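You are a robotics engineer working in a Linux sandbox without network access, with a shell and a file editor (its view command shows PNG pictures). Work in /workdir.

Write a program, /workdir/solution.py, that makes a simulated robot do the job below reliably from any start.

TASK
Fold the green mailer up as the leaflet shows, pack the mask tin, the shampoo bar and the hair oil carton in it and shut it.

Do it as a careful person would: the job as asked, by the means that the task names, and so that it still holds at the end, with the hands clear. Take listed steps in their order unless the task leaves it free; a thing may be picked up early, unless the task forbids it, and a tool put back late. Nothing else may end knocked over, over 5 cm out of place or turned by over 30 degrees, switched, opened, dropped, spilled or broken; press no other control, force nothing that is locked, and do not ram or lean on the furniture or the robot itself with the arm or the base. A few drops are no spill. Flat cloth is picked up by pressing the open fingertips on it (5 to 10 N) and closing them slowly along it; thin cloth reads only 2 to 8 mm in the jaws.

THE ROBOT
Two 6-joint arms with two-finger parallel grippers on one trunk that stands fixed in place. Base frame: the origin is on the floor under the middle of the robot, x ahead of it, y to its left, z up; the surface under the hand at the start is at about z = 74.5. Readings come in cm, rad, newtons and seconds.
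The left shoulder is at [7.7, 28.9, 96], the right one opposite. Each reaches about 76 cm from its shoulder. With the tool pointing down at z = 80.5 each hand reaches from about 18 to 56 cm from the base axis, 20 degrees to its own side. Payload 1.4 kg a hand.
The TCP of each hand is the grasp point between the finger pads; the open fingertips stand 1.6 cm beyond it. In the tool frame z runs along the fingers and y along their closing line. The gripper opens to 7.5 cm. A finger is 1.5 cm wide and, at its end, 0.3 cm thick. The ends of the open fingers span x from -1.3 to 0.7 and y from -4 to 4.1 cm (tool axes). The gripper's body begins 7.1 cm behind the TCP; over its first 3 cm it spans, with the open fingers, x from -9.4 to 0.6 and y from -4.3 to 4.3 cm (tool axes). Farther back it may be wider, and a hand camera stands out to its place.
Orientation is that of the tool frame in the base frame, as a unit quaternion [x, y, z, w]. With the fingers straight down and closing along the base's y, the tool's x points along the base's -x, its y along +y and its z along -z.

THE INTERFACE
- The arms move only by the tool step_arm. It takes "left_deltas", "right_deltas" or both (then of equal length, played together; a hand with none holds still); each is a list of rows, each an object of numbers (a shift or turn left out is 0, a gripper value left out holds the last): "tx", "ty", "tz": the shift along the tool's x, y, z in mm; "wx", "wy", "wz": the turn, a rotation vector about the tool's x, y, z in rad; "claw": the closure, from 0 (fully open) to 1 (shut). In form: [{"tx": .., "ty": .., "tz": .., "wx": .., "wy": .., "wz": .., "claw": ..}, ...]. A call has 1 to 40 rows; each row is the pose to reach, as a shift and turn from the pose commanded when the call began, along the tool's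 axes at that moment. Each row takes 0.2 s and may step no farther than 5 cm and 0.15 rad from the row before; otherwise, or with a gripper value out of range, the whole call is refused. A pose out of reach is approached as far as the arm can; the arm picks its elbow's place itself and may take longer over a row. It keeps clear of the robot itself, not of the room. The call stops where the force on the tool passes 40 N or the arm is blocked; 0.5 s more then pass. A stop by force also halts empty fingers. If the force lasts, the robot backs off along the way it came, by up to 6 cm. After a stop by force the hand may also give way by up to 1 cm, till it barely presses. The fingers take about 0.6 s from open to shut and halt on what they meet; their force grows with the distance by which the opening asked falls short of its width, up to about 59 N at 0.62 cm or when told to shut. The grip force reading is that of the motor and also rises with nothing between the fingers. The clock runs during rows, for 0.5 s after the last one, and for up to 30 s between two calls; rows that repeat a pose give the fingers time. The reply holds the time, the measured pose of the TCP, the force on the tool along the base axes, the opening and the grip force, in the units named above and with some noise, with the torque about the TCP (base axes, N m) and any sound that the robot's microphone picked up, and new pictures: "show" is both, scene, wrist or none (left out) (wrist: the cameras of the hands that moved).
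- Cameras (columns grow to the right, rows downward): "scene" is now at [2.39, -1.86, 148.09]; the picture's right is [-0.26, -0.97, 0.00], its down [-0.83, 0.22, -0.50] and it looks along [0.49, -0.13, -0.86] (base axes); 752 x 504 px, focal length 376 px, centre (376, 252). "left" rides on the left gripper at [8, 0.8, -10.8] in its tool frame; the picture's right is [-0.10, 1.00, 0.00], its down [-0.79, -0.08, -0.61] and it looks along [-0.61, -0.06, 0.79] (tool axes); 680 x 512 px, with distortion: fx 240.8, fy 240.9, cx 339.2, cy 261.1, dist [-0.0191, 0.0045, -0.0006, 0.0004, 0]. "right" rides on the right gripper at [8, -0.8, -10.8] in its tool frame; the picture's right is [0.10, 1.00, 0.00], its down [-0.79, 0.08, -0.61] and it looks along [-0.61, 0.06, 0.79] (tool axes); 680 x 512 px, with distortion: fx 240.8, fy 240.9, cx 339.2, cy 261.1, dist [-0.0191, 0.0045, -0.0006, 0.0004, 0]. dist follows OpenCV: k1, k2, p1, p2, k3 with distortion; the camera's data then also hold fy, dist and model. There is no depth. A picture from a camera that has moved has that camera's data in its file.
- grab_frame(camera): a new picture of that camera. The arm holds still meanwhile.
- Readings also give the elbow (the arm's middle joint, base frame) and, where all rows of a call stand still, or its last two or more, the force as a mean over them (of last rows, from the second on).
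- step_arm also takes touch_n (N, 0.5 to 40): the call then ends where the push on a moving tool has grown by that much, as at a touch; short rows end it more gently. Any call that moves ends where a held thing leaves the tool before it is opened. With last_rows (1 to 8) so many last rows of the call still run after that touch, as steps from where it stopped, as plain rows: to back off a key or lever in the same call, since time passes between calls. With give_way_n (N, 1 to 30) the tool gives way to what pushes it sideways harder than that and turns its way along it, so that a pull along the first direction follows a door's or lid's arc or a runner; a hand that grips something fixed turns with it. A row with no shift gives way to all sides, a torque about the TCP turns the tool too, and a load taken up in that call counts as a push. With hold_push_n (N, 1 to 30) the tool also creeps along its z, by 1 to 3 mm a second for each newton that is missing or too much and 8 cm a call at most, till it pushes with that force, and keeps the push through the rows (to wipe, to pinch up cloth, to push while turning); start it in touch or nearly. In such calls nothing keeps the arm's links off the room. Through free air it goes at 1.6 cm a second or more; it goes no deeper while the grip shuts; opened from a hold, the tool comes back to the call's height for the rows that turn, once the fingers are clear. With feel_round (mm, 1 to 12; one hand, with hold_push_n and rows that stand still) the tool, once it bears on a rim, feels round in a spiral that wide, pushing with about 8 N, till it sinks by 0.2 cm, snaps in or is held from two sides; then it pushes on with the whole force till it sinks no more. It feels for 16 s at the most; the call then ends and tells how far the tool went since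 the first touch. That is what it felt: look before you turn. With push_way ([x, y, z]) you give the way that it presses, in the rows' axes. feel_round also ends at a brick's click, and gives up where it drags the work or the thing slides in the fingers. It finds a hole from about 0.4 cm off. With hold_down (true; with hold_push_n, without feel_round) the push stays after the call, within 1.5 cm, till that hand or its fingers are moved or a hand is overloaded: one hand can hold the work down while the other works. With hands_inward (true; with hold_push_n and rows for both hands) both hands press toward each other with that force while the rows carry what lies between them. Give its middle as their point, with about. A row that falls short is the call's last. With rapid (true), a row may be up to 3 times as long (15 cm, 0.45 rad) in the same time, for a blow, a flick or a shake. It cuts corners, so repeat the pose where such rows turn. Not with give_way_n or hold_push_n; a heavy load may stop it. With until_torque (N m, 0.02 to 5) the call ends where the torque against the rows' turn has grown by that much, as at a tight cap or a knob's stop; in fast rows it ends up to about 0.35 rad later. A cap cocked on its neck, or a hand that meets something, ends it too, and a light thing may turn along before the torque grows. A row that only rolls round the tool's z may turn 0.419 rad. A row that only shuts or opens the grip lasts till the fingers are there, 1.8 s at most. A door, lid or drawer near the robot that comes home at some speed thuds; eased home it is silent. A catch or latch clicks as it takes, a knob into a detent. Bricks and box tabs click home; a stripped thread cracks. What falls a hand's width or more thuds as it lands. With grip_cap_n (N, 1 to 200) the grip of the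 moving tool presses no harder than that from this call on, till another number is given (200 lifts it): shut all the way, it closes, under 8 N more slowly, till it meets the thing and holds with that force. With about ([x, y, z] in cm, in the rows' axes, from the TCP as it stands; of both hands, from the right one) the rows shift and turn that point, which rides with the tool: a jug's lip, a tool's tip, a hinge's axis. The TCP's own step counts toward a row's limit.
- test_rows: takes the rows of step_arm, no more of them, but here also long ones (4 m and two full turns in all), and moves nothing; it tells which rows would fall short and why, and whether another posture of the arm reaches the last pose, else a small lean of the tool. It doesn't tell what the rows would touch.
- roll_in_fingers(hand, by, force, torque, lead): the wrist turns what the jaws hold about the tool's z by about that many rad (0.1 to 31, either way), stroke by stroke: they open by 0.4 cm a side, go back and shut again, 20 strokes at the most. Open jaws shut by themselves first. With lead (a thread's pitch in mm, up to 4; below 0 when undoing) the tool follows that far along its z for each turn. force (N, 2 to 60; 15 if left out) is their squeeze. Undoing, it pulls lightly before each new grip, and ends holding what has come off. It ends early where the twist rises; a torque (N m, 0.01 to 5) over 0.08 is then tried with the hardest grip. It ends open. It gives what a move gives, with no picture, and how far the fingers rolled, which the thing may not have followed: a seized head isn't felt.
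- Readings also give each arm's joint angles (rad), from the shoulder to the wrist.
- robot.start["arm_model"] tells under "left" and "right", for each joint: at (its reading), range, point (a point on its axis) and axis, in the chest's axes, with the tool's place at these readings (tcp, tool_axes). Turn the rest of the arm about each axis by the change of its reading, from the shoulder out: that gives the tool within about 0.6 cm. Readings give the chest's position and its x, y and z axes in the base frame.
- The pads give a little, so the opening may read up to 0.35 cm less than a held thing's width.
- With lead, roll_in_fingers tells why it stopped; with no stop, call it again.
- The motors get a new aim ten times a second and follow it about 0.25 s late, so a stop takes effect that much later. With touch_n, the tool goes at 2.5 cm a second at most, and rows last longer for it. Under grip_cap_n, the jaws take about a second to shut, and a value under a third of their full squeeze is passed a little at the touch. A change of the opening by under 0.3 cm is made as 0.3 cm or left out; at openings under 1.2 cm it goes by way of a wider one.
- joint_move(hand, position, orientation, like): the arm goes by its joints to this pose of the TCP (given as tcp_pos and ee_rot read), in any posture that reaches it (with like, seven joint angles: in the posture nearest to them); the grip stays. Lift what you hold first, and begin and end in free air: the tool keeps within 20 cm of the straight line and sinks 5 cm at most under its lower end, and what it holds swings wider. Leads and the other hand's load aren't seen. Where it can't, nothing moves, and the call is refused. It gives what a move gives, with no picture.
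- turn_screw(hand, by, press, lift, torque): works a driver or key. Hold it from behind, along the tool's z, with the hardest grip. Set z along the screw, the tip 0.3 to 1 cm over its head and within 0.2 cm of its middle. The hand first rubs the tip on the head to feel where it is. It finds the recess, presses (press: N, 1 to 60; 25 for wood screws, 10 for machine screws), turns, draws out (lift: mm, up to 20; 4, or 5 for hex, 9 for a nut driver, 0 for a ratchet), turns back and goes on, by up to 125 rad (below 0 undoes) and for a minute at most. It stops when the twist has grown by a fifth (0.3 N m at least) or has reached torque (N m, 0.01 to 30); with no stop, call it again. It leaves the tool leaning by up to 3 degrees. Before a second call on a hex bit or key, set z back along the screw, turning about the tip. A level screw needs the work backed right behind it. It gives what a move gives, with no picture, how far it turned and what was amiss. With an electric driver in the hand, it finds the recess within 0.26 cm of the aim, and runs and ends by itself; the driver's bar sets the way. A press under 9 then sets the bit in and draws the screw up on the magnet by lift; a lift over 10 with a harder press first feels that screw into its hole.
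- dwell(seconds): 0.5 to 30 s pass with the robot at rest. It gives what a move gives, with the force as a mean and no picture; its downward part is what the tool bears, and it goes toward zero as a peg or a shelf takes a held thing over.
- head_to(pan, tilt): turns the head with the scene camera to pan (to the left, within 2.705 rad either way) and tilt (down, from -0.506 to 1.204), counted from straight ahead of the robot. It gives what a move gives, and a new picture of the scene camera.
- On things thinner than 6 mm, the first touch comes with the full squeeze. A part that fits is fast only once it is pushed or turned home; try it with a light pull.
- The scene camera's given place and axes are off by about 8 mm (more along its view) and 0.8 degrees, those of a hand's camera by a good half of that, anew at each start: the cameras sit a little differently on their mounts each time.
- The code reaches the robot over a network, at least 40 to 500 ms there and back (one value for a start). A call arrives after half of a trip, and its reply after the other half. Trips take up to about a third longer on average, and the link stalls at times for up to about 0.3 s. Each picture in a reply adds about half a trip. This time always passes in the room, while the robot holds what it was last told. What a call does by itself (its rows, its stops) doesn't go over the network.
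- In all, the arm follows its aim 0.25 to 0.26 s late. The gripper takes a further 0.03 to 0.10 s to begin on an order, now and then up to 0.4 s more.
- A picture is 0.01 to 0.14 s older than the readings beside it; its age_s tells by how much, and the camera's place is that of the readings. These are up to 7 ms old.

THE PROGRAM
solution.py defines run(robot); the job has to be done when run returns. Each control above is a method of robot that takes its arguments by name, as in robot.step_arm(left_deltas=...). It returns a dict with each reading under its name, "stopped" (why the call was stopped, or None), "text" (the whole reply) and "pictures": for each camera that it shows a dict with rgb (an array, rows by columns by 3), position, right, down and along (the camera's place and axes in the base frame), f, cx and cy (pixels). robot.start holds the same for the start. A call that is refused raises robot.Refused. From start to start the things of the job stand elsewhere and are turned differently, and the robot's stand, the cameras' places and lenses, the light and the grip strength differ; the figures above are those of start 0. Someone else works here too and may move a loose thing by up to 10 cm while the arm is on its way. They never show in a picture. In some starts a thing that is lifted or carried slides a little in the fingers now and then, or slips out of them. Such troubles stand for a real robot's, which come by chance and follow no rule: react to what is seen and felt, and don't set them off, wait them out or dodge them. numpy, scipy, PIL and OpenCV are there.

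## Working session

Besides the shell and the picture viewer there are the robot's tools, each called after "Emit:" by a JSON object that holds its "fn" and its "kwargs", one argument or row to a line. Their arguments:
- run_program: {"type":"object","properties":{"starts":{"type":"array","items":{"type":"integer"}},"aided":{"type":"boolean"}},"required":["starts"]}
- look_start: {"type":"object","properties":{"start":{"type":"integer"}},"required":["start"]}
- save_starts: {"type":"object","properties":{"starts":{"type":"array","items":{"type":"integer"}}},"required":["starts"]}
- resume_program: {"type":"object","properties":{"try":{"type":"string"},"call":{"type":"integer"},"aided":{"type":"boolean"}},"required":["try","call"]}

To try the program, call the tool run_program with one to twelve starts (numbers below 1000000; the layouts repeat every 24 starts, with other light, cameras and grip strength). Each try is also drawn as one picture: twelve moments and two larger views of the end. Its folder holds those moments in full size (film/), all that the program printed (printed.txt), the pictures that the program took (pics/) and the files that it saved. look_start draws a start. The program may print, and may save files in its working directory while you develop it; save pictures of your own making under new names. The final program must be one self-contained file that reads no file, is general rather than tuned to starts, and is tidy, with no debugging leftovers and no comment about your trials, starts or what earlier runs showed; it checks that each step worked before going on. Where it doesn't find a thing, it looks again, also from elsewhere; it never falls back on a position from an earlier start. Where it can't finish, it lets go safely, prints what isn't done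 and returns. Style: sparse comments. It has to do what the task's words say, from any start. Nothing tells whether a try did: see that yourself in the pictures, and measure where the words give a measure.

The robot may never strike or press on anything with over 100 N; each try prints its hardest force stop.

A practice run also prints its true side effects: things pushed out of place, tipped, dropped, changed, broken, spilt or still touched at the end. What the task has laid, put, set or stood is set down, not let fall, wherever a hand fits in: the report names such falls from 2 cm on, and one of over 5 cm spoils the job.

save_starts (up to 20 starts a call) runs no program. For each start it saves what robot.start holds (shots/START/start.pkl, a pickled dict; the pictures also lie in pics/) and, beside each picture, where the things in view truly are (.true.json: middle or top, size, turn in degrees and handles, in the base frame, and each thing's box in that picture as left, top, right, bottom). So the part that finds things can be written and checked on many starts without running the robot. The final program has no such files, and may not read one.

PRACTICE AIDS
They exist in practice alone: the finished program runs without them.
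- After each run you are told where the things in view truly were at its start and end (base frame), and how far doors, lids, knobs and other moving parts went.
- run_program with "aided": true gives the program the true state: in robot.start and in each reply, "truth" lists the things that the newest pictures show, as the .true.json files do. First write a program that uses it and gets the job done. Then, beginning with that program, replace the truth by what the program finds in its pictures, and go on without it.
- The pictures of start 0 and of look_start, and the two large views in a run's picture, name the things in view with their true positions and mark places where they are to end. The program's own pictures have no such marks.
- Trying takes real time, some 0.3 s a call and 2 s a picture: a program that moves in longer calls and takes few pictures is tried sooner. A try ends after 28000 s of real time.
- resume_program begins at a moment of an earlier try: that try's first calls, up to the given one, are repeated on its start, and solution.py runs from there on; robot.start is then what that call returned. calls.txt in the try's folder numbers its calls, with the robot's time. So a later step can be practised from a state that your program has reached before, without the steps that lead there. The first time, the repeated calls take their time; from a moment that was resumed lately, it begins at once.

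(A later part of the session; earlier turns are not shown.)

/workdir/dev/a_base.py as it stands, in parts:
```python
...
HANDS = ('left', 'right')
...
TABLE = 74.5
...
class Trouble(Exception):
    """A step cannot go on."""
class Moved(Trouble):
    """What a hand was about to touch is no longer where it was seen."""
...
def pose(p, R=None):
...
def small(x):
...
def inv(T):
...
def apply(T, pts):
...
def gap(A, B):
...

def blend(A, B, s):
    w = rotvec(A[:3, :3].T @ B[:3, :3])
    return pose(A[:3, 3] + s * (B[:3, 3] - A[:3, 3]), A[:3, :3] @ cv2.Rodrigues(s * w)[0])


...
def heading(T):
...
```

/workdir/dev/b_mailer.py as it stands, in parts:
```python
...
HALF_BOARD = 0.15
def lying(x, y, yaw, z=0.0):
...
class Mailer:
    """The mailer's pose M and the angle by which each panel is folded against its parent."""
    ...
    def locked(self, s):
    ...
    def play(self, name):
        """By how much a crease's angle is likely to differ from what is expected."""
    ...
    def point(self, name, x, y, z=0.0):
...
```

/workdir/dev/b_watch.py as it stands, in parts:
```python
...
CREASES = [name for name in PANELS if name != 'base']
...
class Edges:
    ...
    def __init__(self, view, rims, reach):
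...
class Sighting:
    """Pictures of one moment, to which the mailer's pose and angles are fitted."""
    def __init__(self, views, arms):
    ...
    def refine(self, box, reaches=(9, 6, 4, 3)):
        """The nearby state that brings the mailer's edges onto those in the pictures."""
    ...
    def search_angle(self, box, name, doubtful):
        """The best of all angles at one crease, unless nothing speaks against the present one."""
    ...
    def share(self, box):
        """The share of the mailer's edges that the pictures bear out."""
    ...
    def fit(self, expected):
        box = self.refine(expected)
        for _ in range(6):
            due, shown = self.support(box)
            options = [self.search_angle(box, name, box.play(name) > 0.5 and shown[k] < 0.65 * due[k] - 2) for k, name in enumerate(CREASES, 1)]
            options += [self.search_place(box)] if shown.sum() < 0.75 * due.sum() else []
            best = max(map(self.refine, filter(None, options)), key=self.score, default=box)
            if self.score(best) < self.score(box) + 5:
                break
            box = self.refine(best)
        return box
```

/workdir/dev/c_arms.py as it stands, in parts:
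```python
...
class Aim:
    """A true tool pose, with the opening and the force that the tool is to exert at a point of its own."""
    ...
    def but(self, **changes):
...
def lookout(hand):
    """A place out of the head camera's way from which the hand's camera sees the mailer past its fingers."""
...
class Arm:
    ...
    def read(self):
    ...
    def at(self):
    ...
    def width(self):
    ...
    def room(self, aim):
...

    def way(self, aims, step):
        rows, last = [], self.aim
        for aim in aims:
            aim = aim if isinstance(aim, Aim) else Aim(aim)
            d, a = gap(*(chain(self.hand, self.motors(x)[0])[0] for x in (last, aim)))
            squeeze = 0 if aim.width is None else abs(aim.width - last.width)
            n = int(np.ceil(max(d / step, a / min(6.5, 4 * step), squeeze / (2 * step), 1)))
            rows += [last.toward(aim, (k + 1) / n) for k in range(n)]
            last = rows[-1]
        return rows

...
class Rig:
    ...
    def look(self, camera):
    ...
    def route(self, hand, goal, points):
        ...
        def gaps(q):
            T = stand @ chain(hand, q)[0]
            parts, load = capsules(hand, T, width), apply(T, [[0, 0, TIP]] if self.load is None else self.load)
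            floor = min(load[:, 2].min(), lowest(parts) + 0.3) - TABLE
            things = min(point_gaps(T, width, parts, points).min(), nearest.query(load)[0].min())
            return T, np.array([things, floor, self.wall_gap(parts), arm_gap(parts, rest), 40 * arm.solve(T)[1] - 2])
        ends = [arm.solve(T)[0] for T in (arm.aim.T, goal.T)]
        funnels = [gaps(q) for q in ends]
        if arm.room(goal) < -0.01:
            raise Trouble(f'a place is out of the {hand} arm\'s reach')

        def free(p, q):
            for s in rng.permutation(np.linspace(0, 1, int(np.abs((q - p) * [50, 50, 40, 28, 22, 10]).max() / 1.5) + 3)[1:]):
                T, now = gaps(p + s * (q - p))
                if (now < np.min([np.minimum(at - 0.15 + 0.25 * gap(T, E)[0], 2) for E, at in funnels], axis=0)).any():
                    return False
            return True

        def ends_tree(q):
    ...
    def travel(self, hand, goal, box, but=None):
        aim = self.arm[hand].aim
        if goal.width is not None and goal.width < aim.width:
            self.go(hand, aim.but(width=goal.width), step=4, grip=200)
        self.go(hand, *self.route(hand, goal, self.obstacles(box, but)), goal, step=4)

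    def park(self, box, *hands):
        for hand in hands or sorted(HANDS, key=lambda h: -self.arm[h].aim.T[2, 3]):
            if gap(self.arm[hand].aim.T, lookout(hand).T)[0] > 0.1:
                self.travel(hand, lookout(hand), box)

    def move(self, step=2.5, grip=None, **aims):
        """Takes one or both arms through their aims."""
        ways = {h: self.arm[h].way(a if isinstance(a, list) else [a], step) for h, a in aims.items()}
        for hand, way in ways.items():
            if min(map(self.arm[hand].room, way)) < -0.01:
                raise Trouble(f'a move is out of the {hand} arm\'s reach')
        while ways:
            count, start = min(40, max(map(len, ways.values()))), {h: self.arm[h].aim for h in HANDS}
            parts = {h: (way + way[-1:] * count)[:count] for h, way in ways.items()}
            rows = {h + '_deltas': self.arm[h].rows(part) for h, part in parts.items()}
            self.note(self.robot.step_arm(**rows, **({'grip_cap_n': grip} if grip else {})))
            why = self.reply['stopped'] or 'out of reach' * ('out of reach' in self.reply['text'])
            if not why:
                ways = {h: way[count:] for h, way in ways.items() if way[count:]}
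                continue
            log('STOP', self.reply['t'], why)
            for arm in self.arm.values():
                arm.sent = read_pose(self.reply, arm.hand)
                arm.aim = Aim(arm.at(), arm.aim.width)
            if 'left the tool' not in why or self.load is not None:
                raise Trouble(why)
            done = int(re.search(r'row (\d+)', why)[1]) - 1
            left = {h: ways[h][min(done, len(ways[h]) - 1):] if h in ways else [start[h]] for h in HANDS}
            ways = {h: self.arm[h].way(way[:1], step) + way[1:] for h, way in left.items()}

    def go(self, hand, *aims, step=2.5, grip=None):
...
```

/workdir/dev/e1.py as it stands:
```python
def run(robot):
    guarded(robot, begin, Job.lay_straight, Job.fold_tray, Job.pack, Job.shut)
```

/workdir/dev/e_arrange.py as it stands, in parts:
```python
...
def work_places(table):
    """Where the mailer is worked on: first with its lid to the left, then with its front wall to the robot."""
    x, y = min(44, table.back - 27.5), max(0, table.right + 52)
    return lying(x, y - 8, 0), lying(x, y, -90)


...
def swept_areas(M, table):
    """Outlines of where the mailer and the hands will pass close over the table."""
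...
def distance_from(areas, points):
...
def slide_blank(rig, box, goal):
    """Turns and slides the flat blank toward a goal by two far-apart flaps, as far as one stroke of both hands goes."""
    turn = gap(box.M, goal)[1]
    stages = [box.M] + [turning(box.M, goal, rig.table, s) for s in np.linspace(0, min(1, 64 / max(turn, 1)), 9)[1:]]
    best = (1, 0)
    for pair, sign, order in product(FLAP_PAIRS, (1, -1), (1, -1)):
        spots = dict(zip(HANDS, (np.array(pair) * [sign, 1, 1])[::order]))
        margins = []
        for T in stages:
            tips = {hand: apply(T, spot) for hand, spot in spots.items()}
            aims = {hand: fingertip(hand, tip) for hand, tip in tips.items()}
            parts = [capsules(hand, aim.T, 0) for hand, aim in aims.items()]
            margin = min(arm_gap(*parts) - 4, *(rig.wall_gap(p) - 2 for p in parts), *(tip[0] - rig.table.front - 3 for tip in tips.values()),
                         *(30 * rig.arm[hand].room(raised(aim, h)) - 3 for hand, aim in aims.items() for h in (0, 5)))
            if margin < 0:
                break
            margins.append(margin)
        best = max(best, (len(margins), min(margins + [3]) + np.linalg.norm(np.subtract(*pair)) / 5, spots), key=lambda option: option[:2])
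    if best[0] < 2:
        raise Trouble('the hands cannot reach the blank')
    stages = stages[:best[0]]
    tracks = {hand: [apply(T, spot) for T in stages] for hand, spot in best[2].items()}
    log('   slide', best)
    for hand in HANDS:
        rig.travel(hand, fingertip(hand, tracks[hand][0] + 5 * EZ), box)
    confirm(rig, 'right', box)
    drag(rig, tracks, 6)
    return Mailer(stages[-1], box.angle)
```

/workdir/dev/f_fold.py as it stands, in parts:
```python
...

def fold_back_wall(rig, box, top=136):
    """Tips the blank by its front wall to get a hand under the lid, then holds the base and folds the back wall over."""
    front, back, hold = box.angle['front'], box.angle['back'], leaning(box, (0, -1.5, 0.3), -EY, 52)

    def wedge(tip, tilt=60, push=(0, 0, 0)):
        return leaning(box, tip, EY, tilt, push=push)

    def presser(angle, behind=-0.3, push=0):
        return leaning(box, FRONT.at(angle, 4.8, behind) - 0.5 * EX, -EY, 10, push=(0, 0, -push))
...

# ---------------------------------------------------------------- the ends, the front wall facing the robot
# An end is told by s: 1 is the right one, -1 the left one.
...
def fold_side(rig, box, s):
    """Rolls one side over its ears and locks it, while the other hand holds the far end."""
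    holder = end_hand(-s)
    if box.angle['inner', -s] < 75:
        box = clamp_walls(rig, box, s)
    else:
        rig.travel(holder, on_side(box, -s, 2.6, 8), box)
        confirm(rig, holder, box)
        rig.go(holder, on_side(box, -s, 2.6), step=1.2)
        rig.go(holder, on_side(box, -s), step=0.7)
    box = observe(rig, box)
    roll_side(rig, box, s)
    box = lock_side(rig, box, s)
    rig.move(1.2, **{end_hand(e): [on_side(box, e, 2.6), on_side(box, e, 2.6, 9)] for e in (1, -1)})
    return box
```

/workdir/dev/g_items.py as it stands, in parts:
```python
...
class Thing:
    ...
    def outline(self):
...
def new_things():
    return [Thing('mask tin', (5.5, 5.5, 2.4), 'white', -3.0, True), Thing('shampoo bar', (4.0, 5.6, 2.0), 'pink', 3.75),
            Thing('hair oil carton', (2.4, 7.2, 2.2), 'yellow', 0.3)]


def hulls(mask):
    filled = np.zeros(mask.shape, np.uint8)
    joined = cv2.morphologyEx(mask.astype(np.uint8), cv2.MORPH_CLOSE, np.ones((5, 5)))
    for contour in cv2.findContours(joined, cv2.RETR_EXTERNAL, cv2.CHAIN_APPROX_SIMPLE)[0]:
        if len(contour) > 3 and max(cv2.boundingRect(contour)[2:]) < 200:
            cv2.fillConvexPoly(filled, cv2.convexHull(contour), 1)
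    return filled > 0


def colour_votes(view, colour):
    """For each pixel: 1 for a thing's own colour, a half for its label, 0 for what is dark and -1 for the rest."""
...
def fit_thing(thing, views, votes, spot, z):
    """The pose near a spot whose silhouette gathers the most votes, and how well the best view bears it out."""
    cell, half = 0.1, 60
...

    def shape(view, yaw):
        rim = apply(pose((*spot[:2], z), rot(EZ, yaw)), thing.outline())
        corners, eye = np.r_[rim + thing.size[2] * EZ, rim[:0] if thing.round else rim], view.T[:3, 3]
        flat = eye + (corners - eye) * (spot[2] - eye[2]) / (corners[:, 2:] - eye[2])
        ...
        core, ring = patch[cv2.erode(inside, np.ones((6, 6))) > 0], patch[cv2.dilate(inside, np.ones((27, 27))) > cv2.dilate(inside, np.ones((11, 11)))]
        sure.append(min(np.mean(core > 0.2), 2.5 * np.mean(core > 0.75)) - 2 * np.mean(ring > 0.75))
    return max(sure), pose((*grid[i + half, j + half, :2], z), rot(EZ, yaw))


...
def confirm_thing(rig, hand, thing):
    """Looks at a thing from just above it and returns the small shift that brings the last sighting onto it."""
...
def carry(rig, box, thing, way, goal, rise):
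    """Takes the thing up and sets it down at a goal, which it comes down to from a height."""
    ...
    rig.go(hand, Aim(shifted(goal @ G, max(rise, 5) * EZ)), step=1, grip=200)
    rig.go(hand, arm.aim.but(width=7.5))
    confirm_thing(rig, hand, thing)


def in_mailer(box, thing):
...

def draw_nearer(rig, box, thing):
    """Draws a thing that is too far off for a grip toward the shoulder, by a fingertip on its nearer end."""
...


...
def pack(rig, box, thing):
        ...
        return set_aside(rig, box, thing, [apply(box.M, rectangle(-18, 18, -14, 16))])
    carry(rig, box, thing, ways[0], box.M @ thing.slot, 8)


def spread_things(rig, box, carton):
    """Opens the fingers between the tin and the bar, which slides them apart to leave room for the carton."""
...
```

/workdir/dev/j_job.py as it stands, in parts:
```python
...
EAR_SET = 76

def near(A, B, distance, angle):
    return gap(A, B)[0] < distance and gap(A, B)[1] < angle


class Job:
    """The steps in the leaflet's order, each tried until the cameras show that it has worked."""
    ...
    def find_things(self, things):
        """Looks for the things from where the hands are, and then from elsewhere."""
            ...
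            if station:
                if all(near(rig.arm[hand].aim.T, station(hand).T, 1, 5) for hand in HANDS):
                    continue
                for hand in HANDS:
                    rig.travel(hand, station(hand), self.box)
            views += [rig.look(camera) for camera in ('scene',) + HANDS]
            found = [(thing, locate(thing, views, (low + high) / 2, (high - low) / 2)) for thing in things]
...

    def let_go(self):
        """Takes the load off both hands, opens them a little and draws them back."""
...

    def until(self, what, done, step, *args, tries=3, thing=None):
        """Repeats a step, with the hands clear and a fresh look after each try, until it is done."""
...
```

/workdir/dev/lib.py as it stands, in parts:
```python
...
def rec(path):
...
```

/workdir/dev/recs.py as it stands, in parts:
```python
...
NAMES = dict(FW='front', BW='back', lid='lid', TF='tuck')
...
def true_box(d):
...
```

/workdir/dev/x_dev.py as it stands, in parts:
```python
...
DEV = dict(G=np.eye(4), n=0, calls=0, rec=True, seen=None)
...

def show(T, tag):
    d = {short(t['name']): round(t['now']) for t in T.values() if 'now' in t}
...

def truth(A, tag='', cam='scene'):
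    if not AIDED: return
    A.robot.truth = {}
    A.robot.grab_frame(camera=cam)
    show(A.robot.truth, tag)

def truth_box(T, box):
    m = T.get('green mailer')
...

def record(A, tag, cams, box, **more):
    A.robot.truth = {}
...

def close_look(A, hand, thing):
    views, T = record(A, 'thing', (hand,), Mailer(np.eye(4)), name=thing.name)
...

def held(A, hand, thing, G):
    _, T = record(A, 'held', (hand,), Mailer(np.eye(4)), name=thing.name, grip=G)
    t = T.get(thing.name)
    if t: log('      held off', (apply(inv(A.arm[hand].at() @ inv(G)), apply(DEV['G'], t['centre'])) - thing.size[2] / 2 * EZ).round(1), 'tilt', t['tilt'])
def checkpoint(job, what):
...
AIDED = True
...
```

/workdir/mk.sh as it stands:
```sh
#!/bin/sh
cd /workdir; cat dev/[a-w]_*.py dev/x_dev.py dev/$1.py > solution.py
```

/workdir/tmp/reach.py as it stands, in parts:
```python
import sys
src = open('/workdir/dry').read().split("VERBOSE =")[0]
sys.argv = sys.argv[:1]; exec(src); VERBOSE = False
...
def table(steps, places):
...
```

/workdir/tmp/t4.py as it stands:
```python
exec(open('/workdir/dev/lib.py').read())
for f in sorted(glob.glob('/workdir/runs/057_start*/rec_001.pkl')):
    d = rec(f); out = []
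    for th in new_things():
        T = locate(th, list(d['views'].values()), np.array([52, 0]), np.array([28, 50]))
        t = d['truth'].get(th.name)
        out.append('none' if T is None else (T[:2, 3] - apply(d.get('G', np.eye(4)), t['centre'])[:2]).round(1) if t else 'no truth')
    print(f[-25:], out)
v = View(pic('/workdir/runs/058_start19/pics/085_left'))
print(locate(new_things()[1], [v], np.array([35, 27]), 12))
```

View /workdir/tmp/m.png

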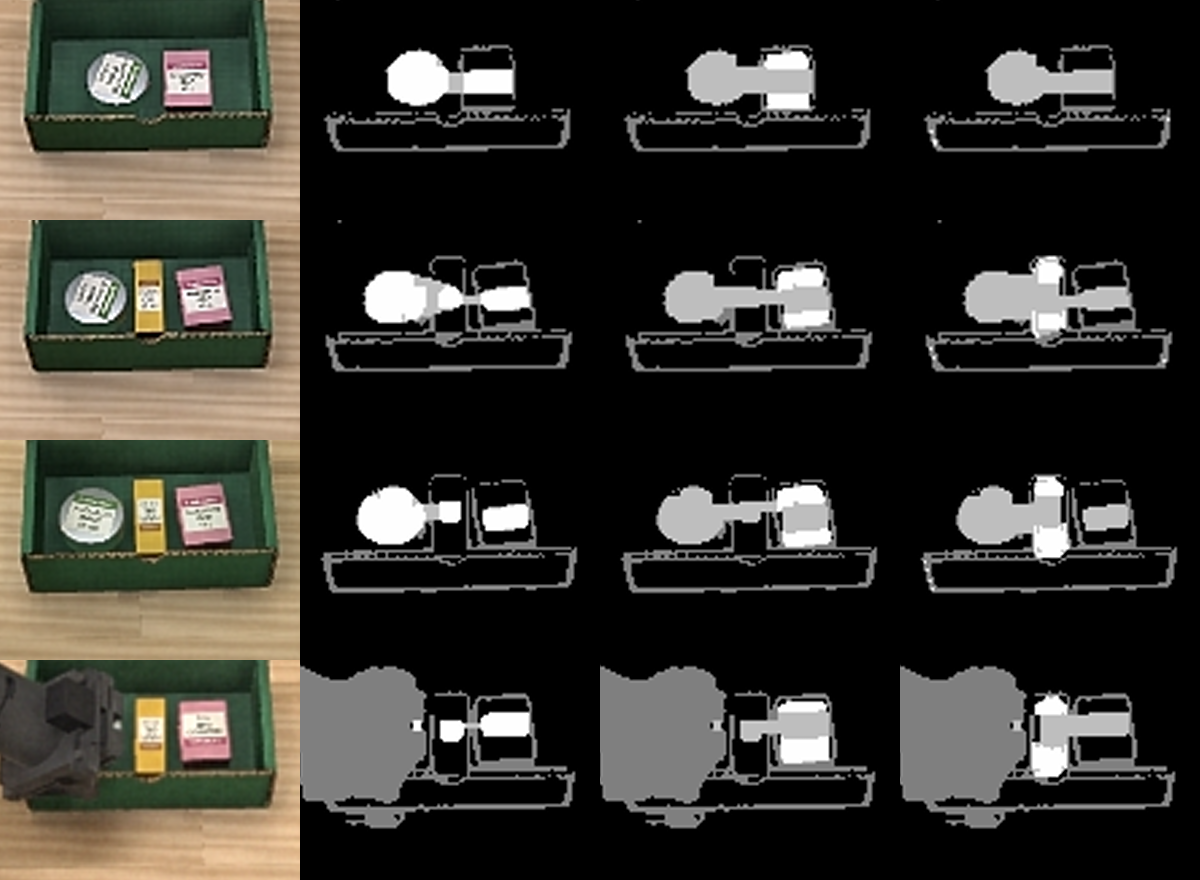

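```bash
cd /workdir && cat > dev/sub.py <<'E'
def sub(path, old, new, n=1):
    path = '/workdir/dev/' + path
    s = open(path).read(); assert s.count(old) == n, (path, old, s.count(old)); open(path, 'w').write(s.replace(old, new))
def between(path, a, b, new):
    path = '/workdir/dev/' + path
    s = open(path).read(); i = s.index(a); j = s.index(b, i) if b else len(s); open(path, 'w').write(s[:i] + new + s[j:])
E
python3 - <<'E'
exec(open('/workdir/dev/sub.py').read())
sub('g_items.py', "cv2.MORPH_CLOSE, np.ones((5, 5)))", "cv2.MORPH_CLOSE, np.ones((11, 11)))")
sub('g_items.py', "rim[:0] if thing.round else rim]", "rim[:0] if thing.round or z > TABLE else rim]")
sub('g_items.py', "2.5 * np.mean(core > 0.75))", "(1.25 if thing.round else 2.5) * np.mean(core > 0.75))")
sub('g_items.py', '''    rig.go(hand, arm.aim.but(width=7.5))
    confirm_thing(rig, hand, thing)
''', '''    if not in_mailer(box, thing):
        rig.go(hand, arm.aim.but(width=7.5))
        confirm_thing(rig, hand, thing)
''')
sub('g_items.py', '''def draw_nearer(''', '''def seen_inside(thing, view):
    """Whether the head's camera shows the thing lying on the mailer's floor near where it was put."""
    z = TABLE + 2 * HALF_BOARD
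    sure, T = fit_thing(thing, [view], [colour_votes(view, thing.colour)], np.r_[thing.T[:2, 3], z + thing.size[2]], z)
    log('   inside', thing.name, round(sure, 2), T[:2, 3] - thing.T[:2, 3])
    thing.T = T if sure > 0.6 else thing.T
    return sure > 0.6


def draw_nearer(''')
sub('b_watch.py', '''            options = [self.search_angle(box, name, box.play(name) > 0.5 and shown[k] < 0.65 * due[k] - 2) for k, name in enumerate(CREASES, 1)]''',
 '''            options = [self.search_angle(box, name, shown[k] < 0.65 * due[k] - 2) for k, name in enumerate(CREASES, 1) if box.play(name) > 0.5]''')
# reach relaxation
sub('c_arms.py', '''    def way(self, aims, step):''', '''    def within_reach(self, aim):
        """The aim itself or, at the edge of the reach, one that is turned a little about its point."""
        spot, turn = apply(aim.T, aim.point), np.zeros(3)

        def turned(turn):
            return aim.but(T=pose(spot) @ small(np.r_[0, 0, 0, turn]) @ pose(-spot) @ aim.T)
        while (room := self.room(turned(turn))) < 0.01:
            slope = np.array([self.room(turned(turn + e)) - room for e in np.eye(3)])
            turn += slope * min((0.016 - room) / (slope @ slope + 1e-12), 2 / (np.linalg.norm(slope) + 1e-9))
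            if not 0.1 < np.linalg.norm(turn) < 14:
                raise Trouble(f'a place is out of the {self.hand} arm\\'s reach')
        return turned(turn)

    def way(self, aims, step):''')
sub('c_arms.py', '''        if arm.room(goal) < -0.01:
            raise Trouble(f'a place is out of the {hand} arm\\'s reach')
''', '')
sub('c_arms.py', '''        aim = self.arm[hand].aim
        if goal.width''', '''        aim, goal = self.arm[hand].aim, self.arm[hand].within_reach(goal)
        if goal.width''')
sub('c_arms.py', '''        ways = {h: self.arm[h].way(a if isinstance(a, list) else [a], step) for h, a in aims.items()}
        for hand, way in ways.items():
            if min(map(self.arm[hand].room, way)) < -0.01:
                raise Trouble(f'a move is out of the {hand} arm\\'s reach')
''', '''        ways = {h: self.arm[h].way(a if isinstance(a, list) else [a], step) for h, a in aims.items()}
        ways = {h: self.arm[h].way(list(map(self.arm[h].within_reach, way)), 4) for h, way in ways.items()}
''')
sub('c_arms.py', '''            aim = aim if isinstance(aim, Aim) else Aim(aim)
''', '''            aim = aim if isinstance(aim, Aim) else Aim(aim)
''')
s = open('/workdir/dev/c_arms.py').read() + '''

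def sighting(rig, cameras=('scene',) + HANDS):
    return Sighting([rig.look(camera) for camera in cameras], {hand: (arm.at(), arm.width()) for hand, arm in rig.arm.items()})


def observe(rig, box):
    """The mailer as all cameras show it, given how it is expected to be."""
    seen = sighting(rig)
    box = seen.fit(box)
    if seen.share(box) < 0.6:
        raise Moved('the mailer is not as it should be')
    return box


def confirm(rig, hand, box):
    """Makes sure, before a hand touches it, that the mailer is still where it was seen."""
    seen = sighting(rig, [hand])
    now = seen.refine(box)
    if (seen.share(now) < 0.6 or not near(now.M, box.M, 0.6, 2.5)) and not near(observe(rig, box).M, box.M, 0.7, 3):
        raise Moved('the mailer has been moved')
'''
open('/workdir/dev/c_arms.py', 'w').write(s)
sub('a_base.py', '''def blend(A, B, s):''', '''def near(A, B, distance, angle):
    return gap(A, B)[0] < distance and gap(A, B)[1] < angle


def blend(A, B, s):''')
sub('j_job.py', '''def near(A, B, distance, angle):
    return gap(A, B)[0] < distance and gap(A, B)[1] < angle


''', '')
sub('e_arrange.py', '''    x, y = min(44, table.back - 27.5), max(0, table.right + 52)
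    return lying(x, y - 8, 0), lying(x, y, -90)''', '''    x, y = min(max(42, table.front + 9), table.back - 27.5), max(0, table.right + 52)
    return lying(x, y - 7, 0), lying(x, y, -90)''')
sub('e_arrange.py', "np.linspace(0, min(1, 64 / max(turn, 1)), 9)[1:]]", "np.linspace(0, min(1.2, 72 / max(turn, 1)), 9)[1:]]")
sub('e_arrange.py', "    log('   slide', best)\n", "")
sub('e_arrange.py', "    return Mailer(stages[-1], box.angle)", "    return Mailer(blend(box.M, stages[-1], 0.8), box.angle)")
sub('h_lid.py', "top=156", "top=160")
sub('f_fold.py', "    if box.angle['inner', -s] < 75:", "    if not box.locked(-s):")
sub('f_fold.py', '''def fold_back_wall(''', '''def lift_front_wall(rig, box):
    return (start_front_wall if box.angle['front'] < 6 else raise_front_wall)(rig, box)


def fold_back_wall(''')
sub('f_fold.py', '''# ---------------------------------------------------------------- the ends,''', '''def move_mailer(rig, box, goal):
    return (slide_blank if box.angle['front'] < 20 else shift_mailer)(rig, box, goal)


# ---------------------------------------------------------------- the ends,''')
between('j_job.py', '    def until(', None, '''    def look(self):
        """Parks the hands and finds the mailer, from elsewhere if need be."""
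        for station in (lookout, overhead, aside):
            self.rig.park(self.box, station=station)
            try:
                self.box = observe(self.rig, self.box)
                return
            except Moved as trouble:
                log('LOST', trouble)
        raise Trouble('the mailer is not to be seen')

    def until(self, what, done, step, *args, tries=3, place=None, check=None):
        """Repeats a step, with the hands clear and a fresh look after each try, until it is done."""
        for _ in range(tries):
            if done():
                return
            if place is not None and not near(self.box.M, place, 2.2, 5):
                self.bring(place)
            log('==', what, self.rig.reply['t'])
            failed = False
            try:
                self.box = step(self.rig, self.box, *args) or self.box
            except Trouble as trouble:
                log('TROUBLE', trouble)
                failed = True
                self.let_go()
                self.box = sighting(self.rig).fit(self.box)
            self.look()
            if check:
                check(failed)
            checkpoint(self, what)
        if not done():
            raise Trouble(f'could not {what}')

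    def bring(self, place):
        self.until('bring the mailer to its place', lambda: near(self.box.M, place, 1.6, 3.5), move_mailer, place, tries=9)

    def folded(self, least, *names):
        return lambda: all(self.box.angle[name] > least for name in names)

    def clear_table(self):
        areas = swept_areas(self.box.M, self.rig.table)
        for thing in sorted(self.things, key=lambda thing: -abs(thing.T[1, 3])):
            self.until(f'set the {thing.name} aside', lambda: distance_from(areas, apply(thing.T, thing.outline())).min() > 1,
                       set_aside, thing, areas, tries=6, check=lambda failed: failed and self.find_things([thing]))

    def fold_tray(self):
        until, folded, (across, facing) = self.until, self.folded, work_places(self.rig.table)
        until('lift the front wall', lambda: folded(28, 'front')() or folded(25, 'back')(), lift_front_wall, tries=10, place=across)
        until('fold the back wall up', lambda: folded(62, 'back')() or folded(50, 'front', 'back')(), fold_back_wall, place=across)
        until('fold the front wall up', folded(50, 'front'), stand_front_wall)
        for s in (-1, 1):
            until('fold the ears in', folded(EAR_SET, ('back ear', s), ('front ear', s)), fold_ears, s, place=facing)
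        for s in (-1, 1):
            until('roll a side wall in', lambda: self.box.locked(s), fold_side, s, place=facing)

    def pack(self):
        def in_place(thing):
            x, y, _ = apply(inv(self.box.M @ thing.slot), thing.T[:3, 3])
            return abs(x) < 2.6 and abs(y) < 1.6

        def check(failed):
            view = self.rig.look('scene')
            lost = [other for other in self.things if (in_mailer(self.box, other) and not seen_inside(other, view)) or (failed and other is thing)]
            if lost:
                self.find_things(lost)
        for thing in self.things:
            self.until(f'pack the {thing.name}', lambda: in_place(thing), pack, thing, tries=6, place=work_places(self.rig.table)[1], check=check)

    def shut(self):
        until, folded, facing = self.until, self.folded, work_places(self.rig.table)[1]
        for s in (1, -1):
            until('fold a wing of the lid in', folded(87, ('wing', s)), fold_wing, s, place=facing)
        until('fold the tuck flap in', folded(45, 'tuck'), fold_tuck, place=facing)
        until('shut the lid', folded(84, 'lid'), close_lid, place=facing)
''')
sub('c_arms.py', '''    def park(self, box, *hands):
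        for hand in hands or sorted(HANDS, key=lambda h: -self.arm[h].aim.T[2, 3]):
            if gap(self.arm[hand].aim.T, lookout(hand).T)[0] > 0.1:
                self.travel(hand, lookout(hand), box)
''', '''    def park(self, box, *hands, station=lookout):
        for hand in hands or sorted(HANDS, key=lambda h: -self.arm[h].aim.T[2, 3]):
            if not near(self.arm[hand].aim.T, station(hand).T, 0.5, 2):
                self.travel(hand, station(hand), box)
''')
sub('j_job.py', '''                if all(near(rig.arm[hand].aim.T, station(hand).T, 1, 5) for hand in HANDS):
                    continue
                for hand in HANDS:
                    rig.travel(hand, station(hand), self.box)
''', '''                rig.park(self.box, station=station)
''')
sub('g_items.py', '''    carry(rig, box, thing, ways[0], box.M @ thing.slot, 8)


def spread_things(rig, box, carton):''', '''    if thing is rig.things[-1]:
        spread_things(rig, box, thing)
    carry(rig, box, thing, ways[0], box.M @ thing.slot, 8)


def spread_things(rig, box, carton):''')
sub('g_items.py', "'yellow', 0.3)]", "'yellow', 0.5)]")
# dev helpers
between('x_dev.py', 'def record(', 'def close_look(', '''def record(A, tag, cams, box, views=None, **more):
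    if views is None:
        A.robot.truth = {}
        views = {c: A.look(c) for c in cams}
    DEV['n'] += 1
    if DEV['rec']:
        pickle.dump(dict(views={c: dict(T=v.T, f=v.f, c=v.c, dist=v.dist, png=cv2.imencode('.png', v.rgb)[1]) for c, v in views.items()}, truth=A.robot.truth, G=DEV['G'],
                     arms={h: (a.at(), a.width()) for h, a in A.arm.items()}, tag=tag, prior=(box.M, box.angle), things=[t.T for t in A.things], **more), open(f"rec_{DEV['n']:03d}.pkl", 'wb'))
    return views, A.robot.truth

SHORT = {v: k for k, v in NAMES.items()}
_sighting = sighting
def sighting(A, cameras=('scene',) + HANDS):
    A.robot.truth = {}
    seen = _sighting(A, cameras)
    fit = seen.fit
    def fitting(prior):
        box = fit(prior)
        _, T = record(A, 'observe', cameras, prior, dict(zip(cameras, seen.views)))
        true, old = truth_box(T, box), DEV['seen'] or {}
        news = {n: a for n, a in box.angle.items() if abs(a - old.get(n, 0)) > 2.5 or abs(a - true.angle[n]) > 4}
        DEV['seen'] = {**old, **news}
        log(f"      obs{DEV['n']} q{seen.share(box):.2f}", box.M[:2, 3].round(1), round(heading(box.M)), *[f'POSE ERR {gap(true.M, box.M)[0]:.1f}'] * (not near(true.M, box.M, 0.4, 1.5)),
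            *[f"{SHORT[n]}={a:.0f}" + f"/{true.angle[n]:.0f}" * int(abs(a - true.angle[n]) > 2.5) for n, a in news.items()])
        return box
    seen.fit = fitting
    return seen

''')
between('x_dev.py', 'def show(', 'def truth_box(', '''def truth(A, tag='', cam='scene'):
    pass

''')
sub('x_dev.py', '''def held(A, hand, thing, G):
''', '''def held(A, hand, thing, G):
    if not AIDED: return
''')
sub('e1.py', 'Job.lay_straight', 'Job.clear_table')
s = open('/workdir/dry').read().replace('Job.lay_straight', 'Job.clear_table').replace("steps = [Job.clear_table] if", "steps = [Job.clear_table, lambda job: job.bring(work_places(job.rig.table)[0])] if")
s = s.replace("truth = held", "def seen_inside(*a): return True\nRig.look = lambda *a: None\nclass sighting:\n    def __init__(s, *a): pass\n    def fit(s, box): return box\ntruth = held")
open('/workdir/dry', 'w').write(s)
E
cat > tmp/t5.py <<'E'
exec(open('/workdir/dev/recs.py').read())
def log(*a): out.append(f'{a[1].split()[-1]} {a[2]:.2f} {a[3].round(1)}')
for run in sys.argv[1:]:
  for f in sorted(glob.glob(f'/workdir/runs/{run}/rec_*.pkl')):
    d = rec(f)
    if d['tag'] != 'observe': continue
    b = true_box(d); out = []
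    if b.angle['inner', 1] < 70 or b.angle['wing', 1] > 20 or not near(d['arms']['left'][0], lookout('left').T, 2, 9): continue
    for th in new_things():
        t = d['truth'].get(th.name)
        th.T = b.M @ th.slot
        if t and in_mailer(b, type('T', (), dict(T=pose(apply(d['G'], t['centre']))))): th.T = pose(apply(d['G'], t['centre']))
        else: out.append('(absent)')
        seen_inside(th, d['views']['scene'])
    if out: print(run[-2:], f[-7:-4], ' '.join(out))
E
./mk.sh e1; export OMP_NUM_THREADS=1 OPENBLAS_NUM_THREADS=1; ./dry 19 > tmp/dry_a.txt 2>&1 & python3 tmp/t5.py 059_start1 059_start3 059_start9; python3 tmp/t4.py | sed 's/array//g'; wait; cat tmp/dry_a.txt
```

```text
t1 040 (absent) tin 0.00 [-3.  3.] (absent) bar 0.00 [-3.   0.3] (absent) carton 0.00 [-3.   2.9]
t1 044 tin 1.00 [0.  0.1] (absent) bar 0.00 [-0.3  3. ] (absent) carton 0.00 [-1.  3.]
t1 048 tin 1.00 [0. 0.] bar 0.98 [-0.3  0.2] (absent) carton 0.00 [-0.5  2. ]
t1 053 tin 1.00 [-0.1  0. ] bar 1.00 [-0.3  0.1] carton 1.00 [-0.1  0.2]
t3 046 (absent) tin 0.00 [-3.  3.] (absent) bar 0.00 [-3. -3.] (absent) carton 0.00 [-3.   2.8]
t3 050 tin 1.00 [-0.1  0.1] (absent) bar 0.00 [-0.6  3. ] (absent) carton 0.00 [-1.2  3. ]
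t3 054 tin 1.00 [-0.1  0. ] bar 1.00 [-0.2 -0.1] (absent) carton 0.00 [-1.2  3. ]
t3 059 tin 0.98 [-0.1 -0.1] bar 1.00 [-0.3  0. ] carton 1.00 [-0.3  0.1]
t9 046 (absent) tin 0.13 [-3.   0.9] (absent) bar 0.00 [-3.  3.] (absent) carton 0.00 [-3.  3.]
t9 050 tin 0.78 [-0.2  0.1] (absent) bar 0.00 [0.1 3. ] (absent) carton 0.00 [-0.9  3. ]
t9 053 tin 0.79 [-0.2  0.1] (absent) bar 0.00 [0.1 3. ] (absent) carton 0.00 [-0.9  3. ]
t9 057 tin 0.82 [-0.1  0. ] bar 1.00 [-0.2 -0.1] (absent) carton 0.00 [-0.9  3. ]
t9 062 tin 0.89 [-0.2  0.1] bar 1.00 [-0.2  0. ] carton 1.00 [-0.3  0.2]
ns/057_start0/rec_001.pkl [([-2. , -2.1]), ([ 2.2, -2.1]), ([ 2.6, -3.6])]
ns/057_start1/rec_001.pkl [([ 0.3, -0.2]), ([ 0.2, -0. ]), ([ 0.4, -0.1])]
s/057_start15/rec_001.pkl [([-0.4, -0.7]), ([ 0.8, -0.6]), ([ 0.9, -1. ])]
s/057_start16/rec_001.pkl [([-1. , -0.3]), ([ 0.1, -0.4]), ([ 0.2, -0.8])]
s/057_start19/rec_001.pkl [([-0.1, -0.4]), ([ 0.3, -0.1]), ([ 0.4, -0.5])]
s/057_start20/rec_001.pkl ['none', ([-0.5, -0.3]), ([-0.5, -0. ])]
ns/057_start7/rec_001.pkl [([-2.2, -0.8]), ([-0.8, -1.2]), ([-0.8, -0.3])]
ns/057_start9/rec_001.pkl [([-1.1, -0.4]), ([-1.2, -0. ]), ([-1.3, -0. ])]
[[ 0.24  0.97  0.   35.8 ]
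 [-0.97  0.24  0.   25.9 ]
 [ 0.    0.    1.   74.5 ]
 [ 0.    0.    0.    1.  ]]
19 dry ok 729 s 313 calls 142 cpu
```

```bash
cd /workdir && wc -l dev/*.py solution.py
```

```text
   213 dev/a_base.py
    91 dev/b_mailer.py
   175 dev/b_view.py
   183 dev/b_watch.py
   299 dev/c_arms.py
   110 dev/d_calib.py
     4 dev/e1.py
    94 dev/e_arrange.py
   346 dev/f_fold.py
   254 dev/g_items.py
    78 dev/h_lid.py
   130 dev/j_job.py
    17 dev/lib.py
    15 dev/mont.py
     9 dev/off.py
    17 dev/recs.py
     6 dev/sub.py
   148 dev/x_dev.py
  2125 solution.py
  4314 total
```

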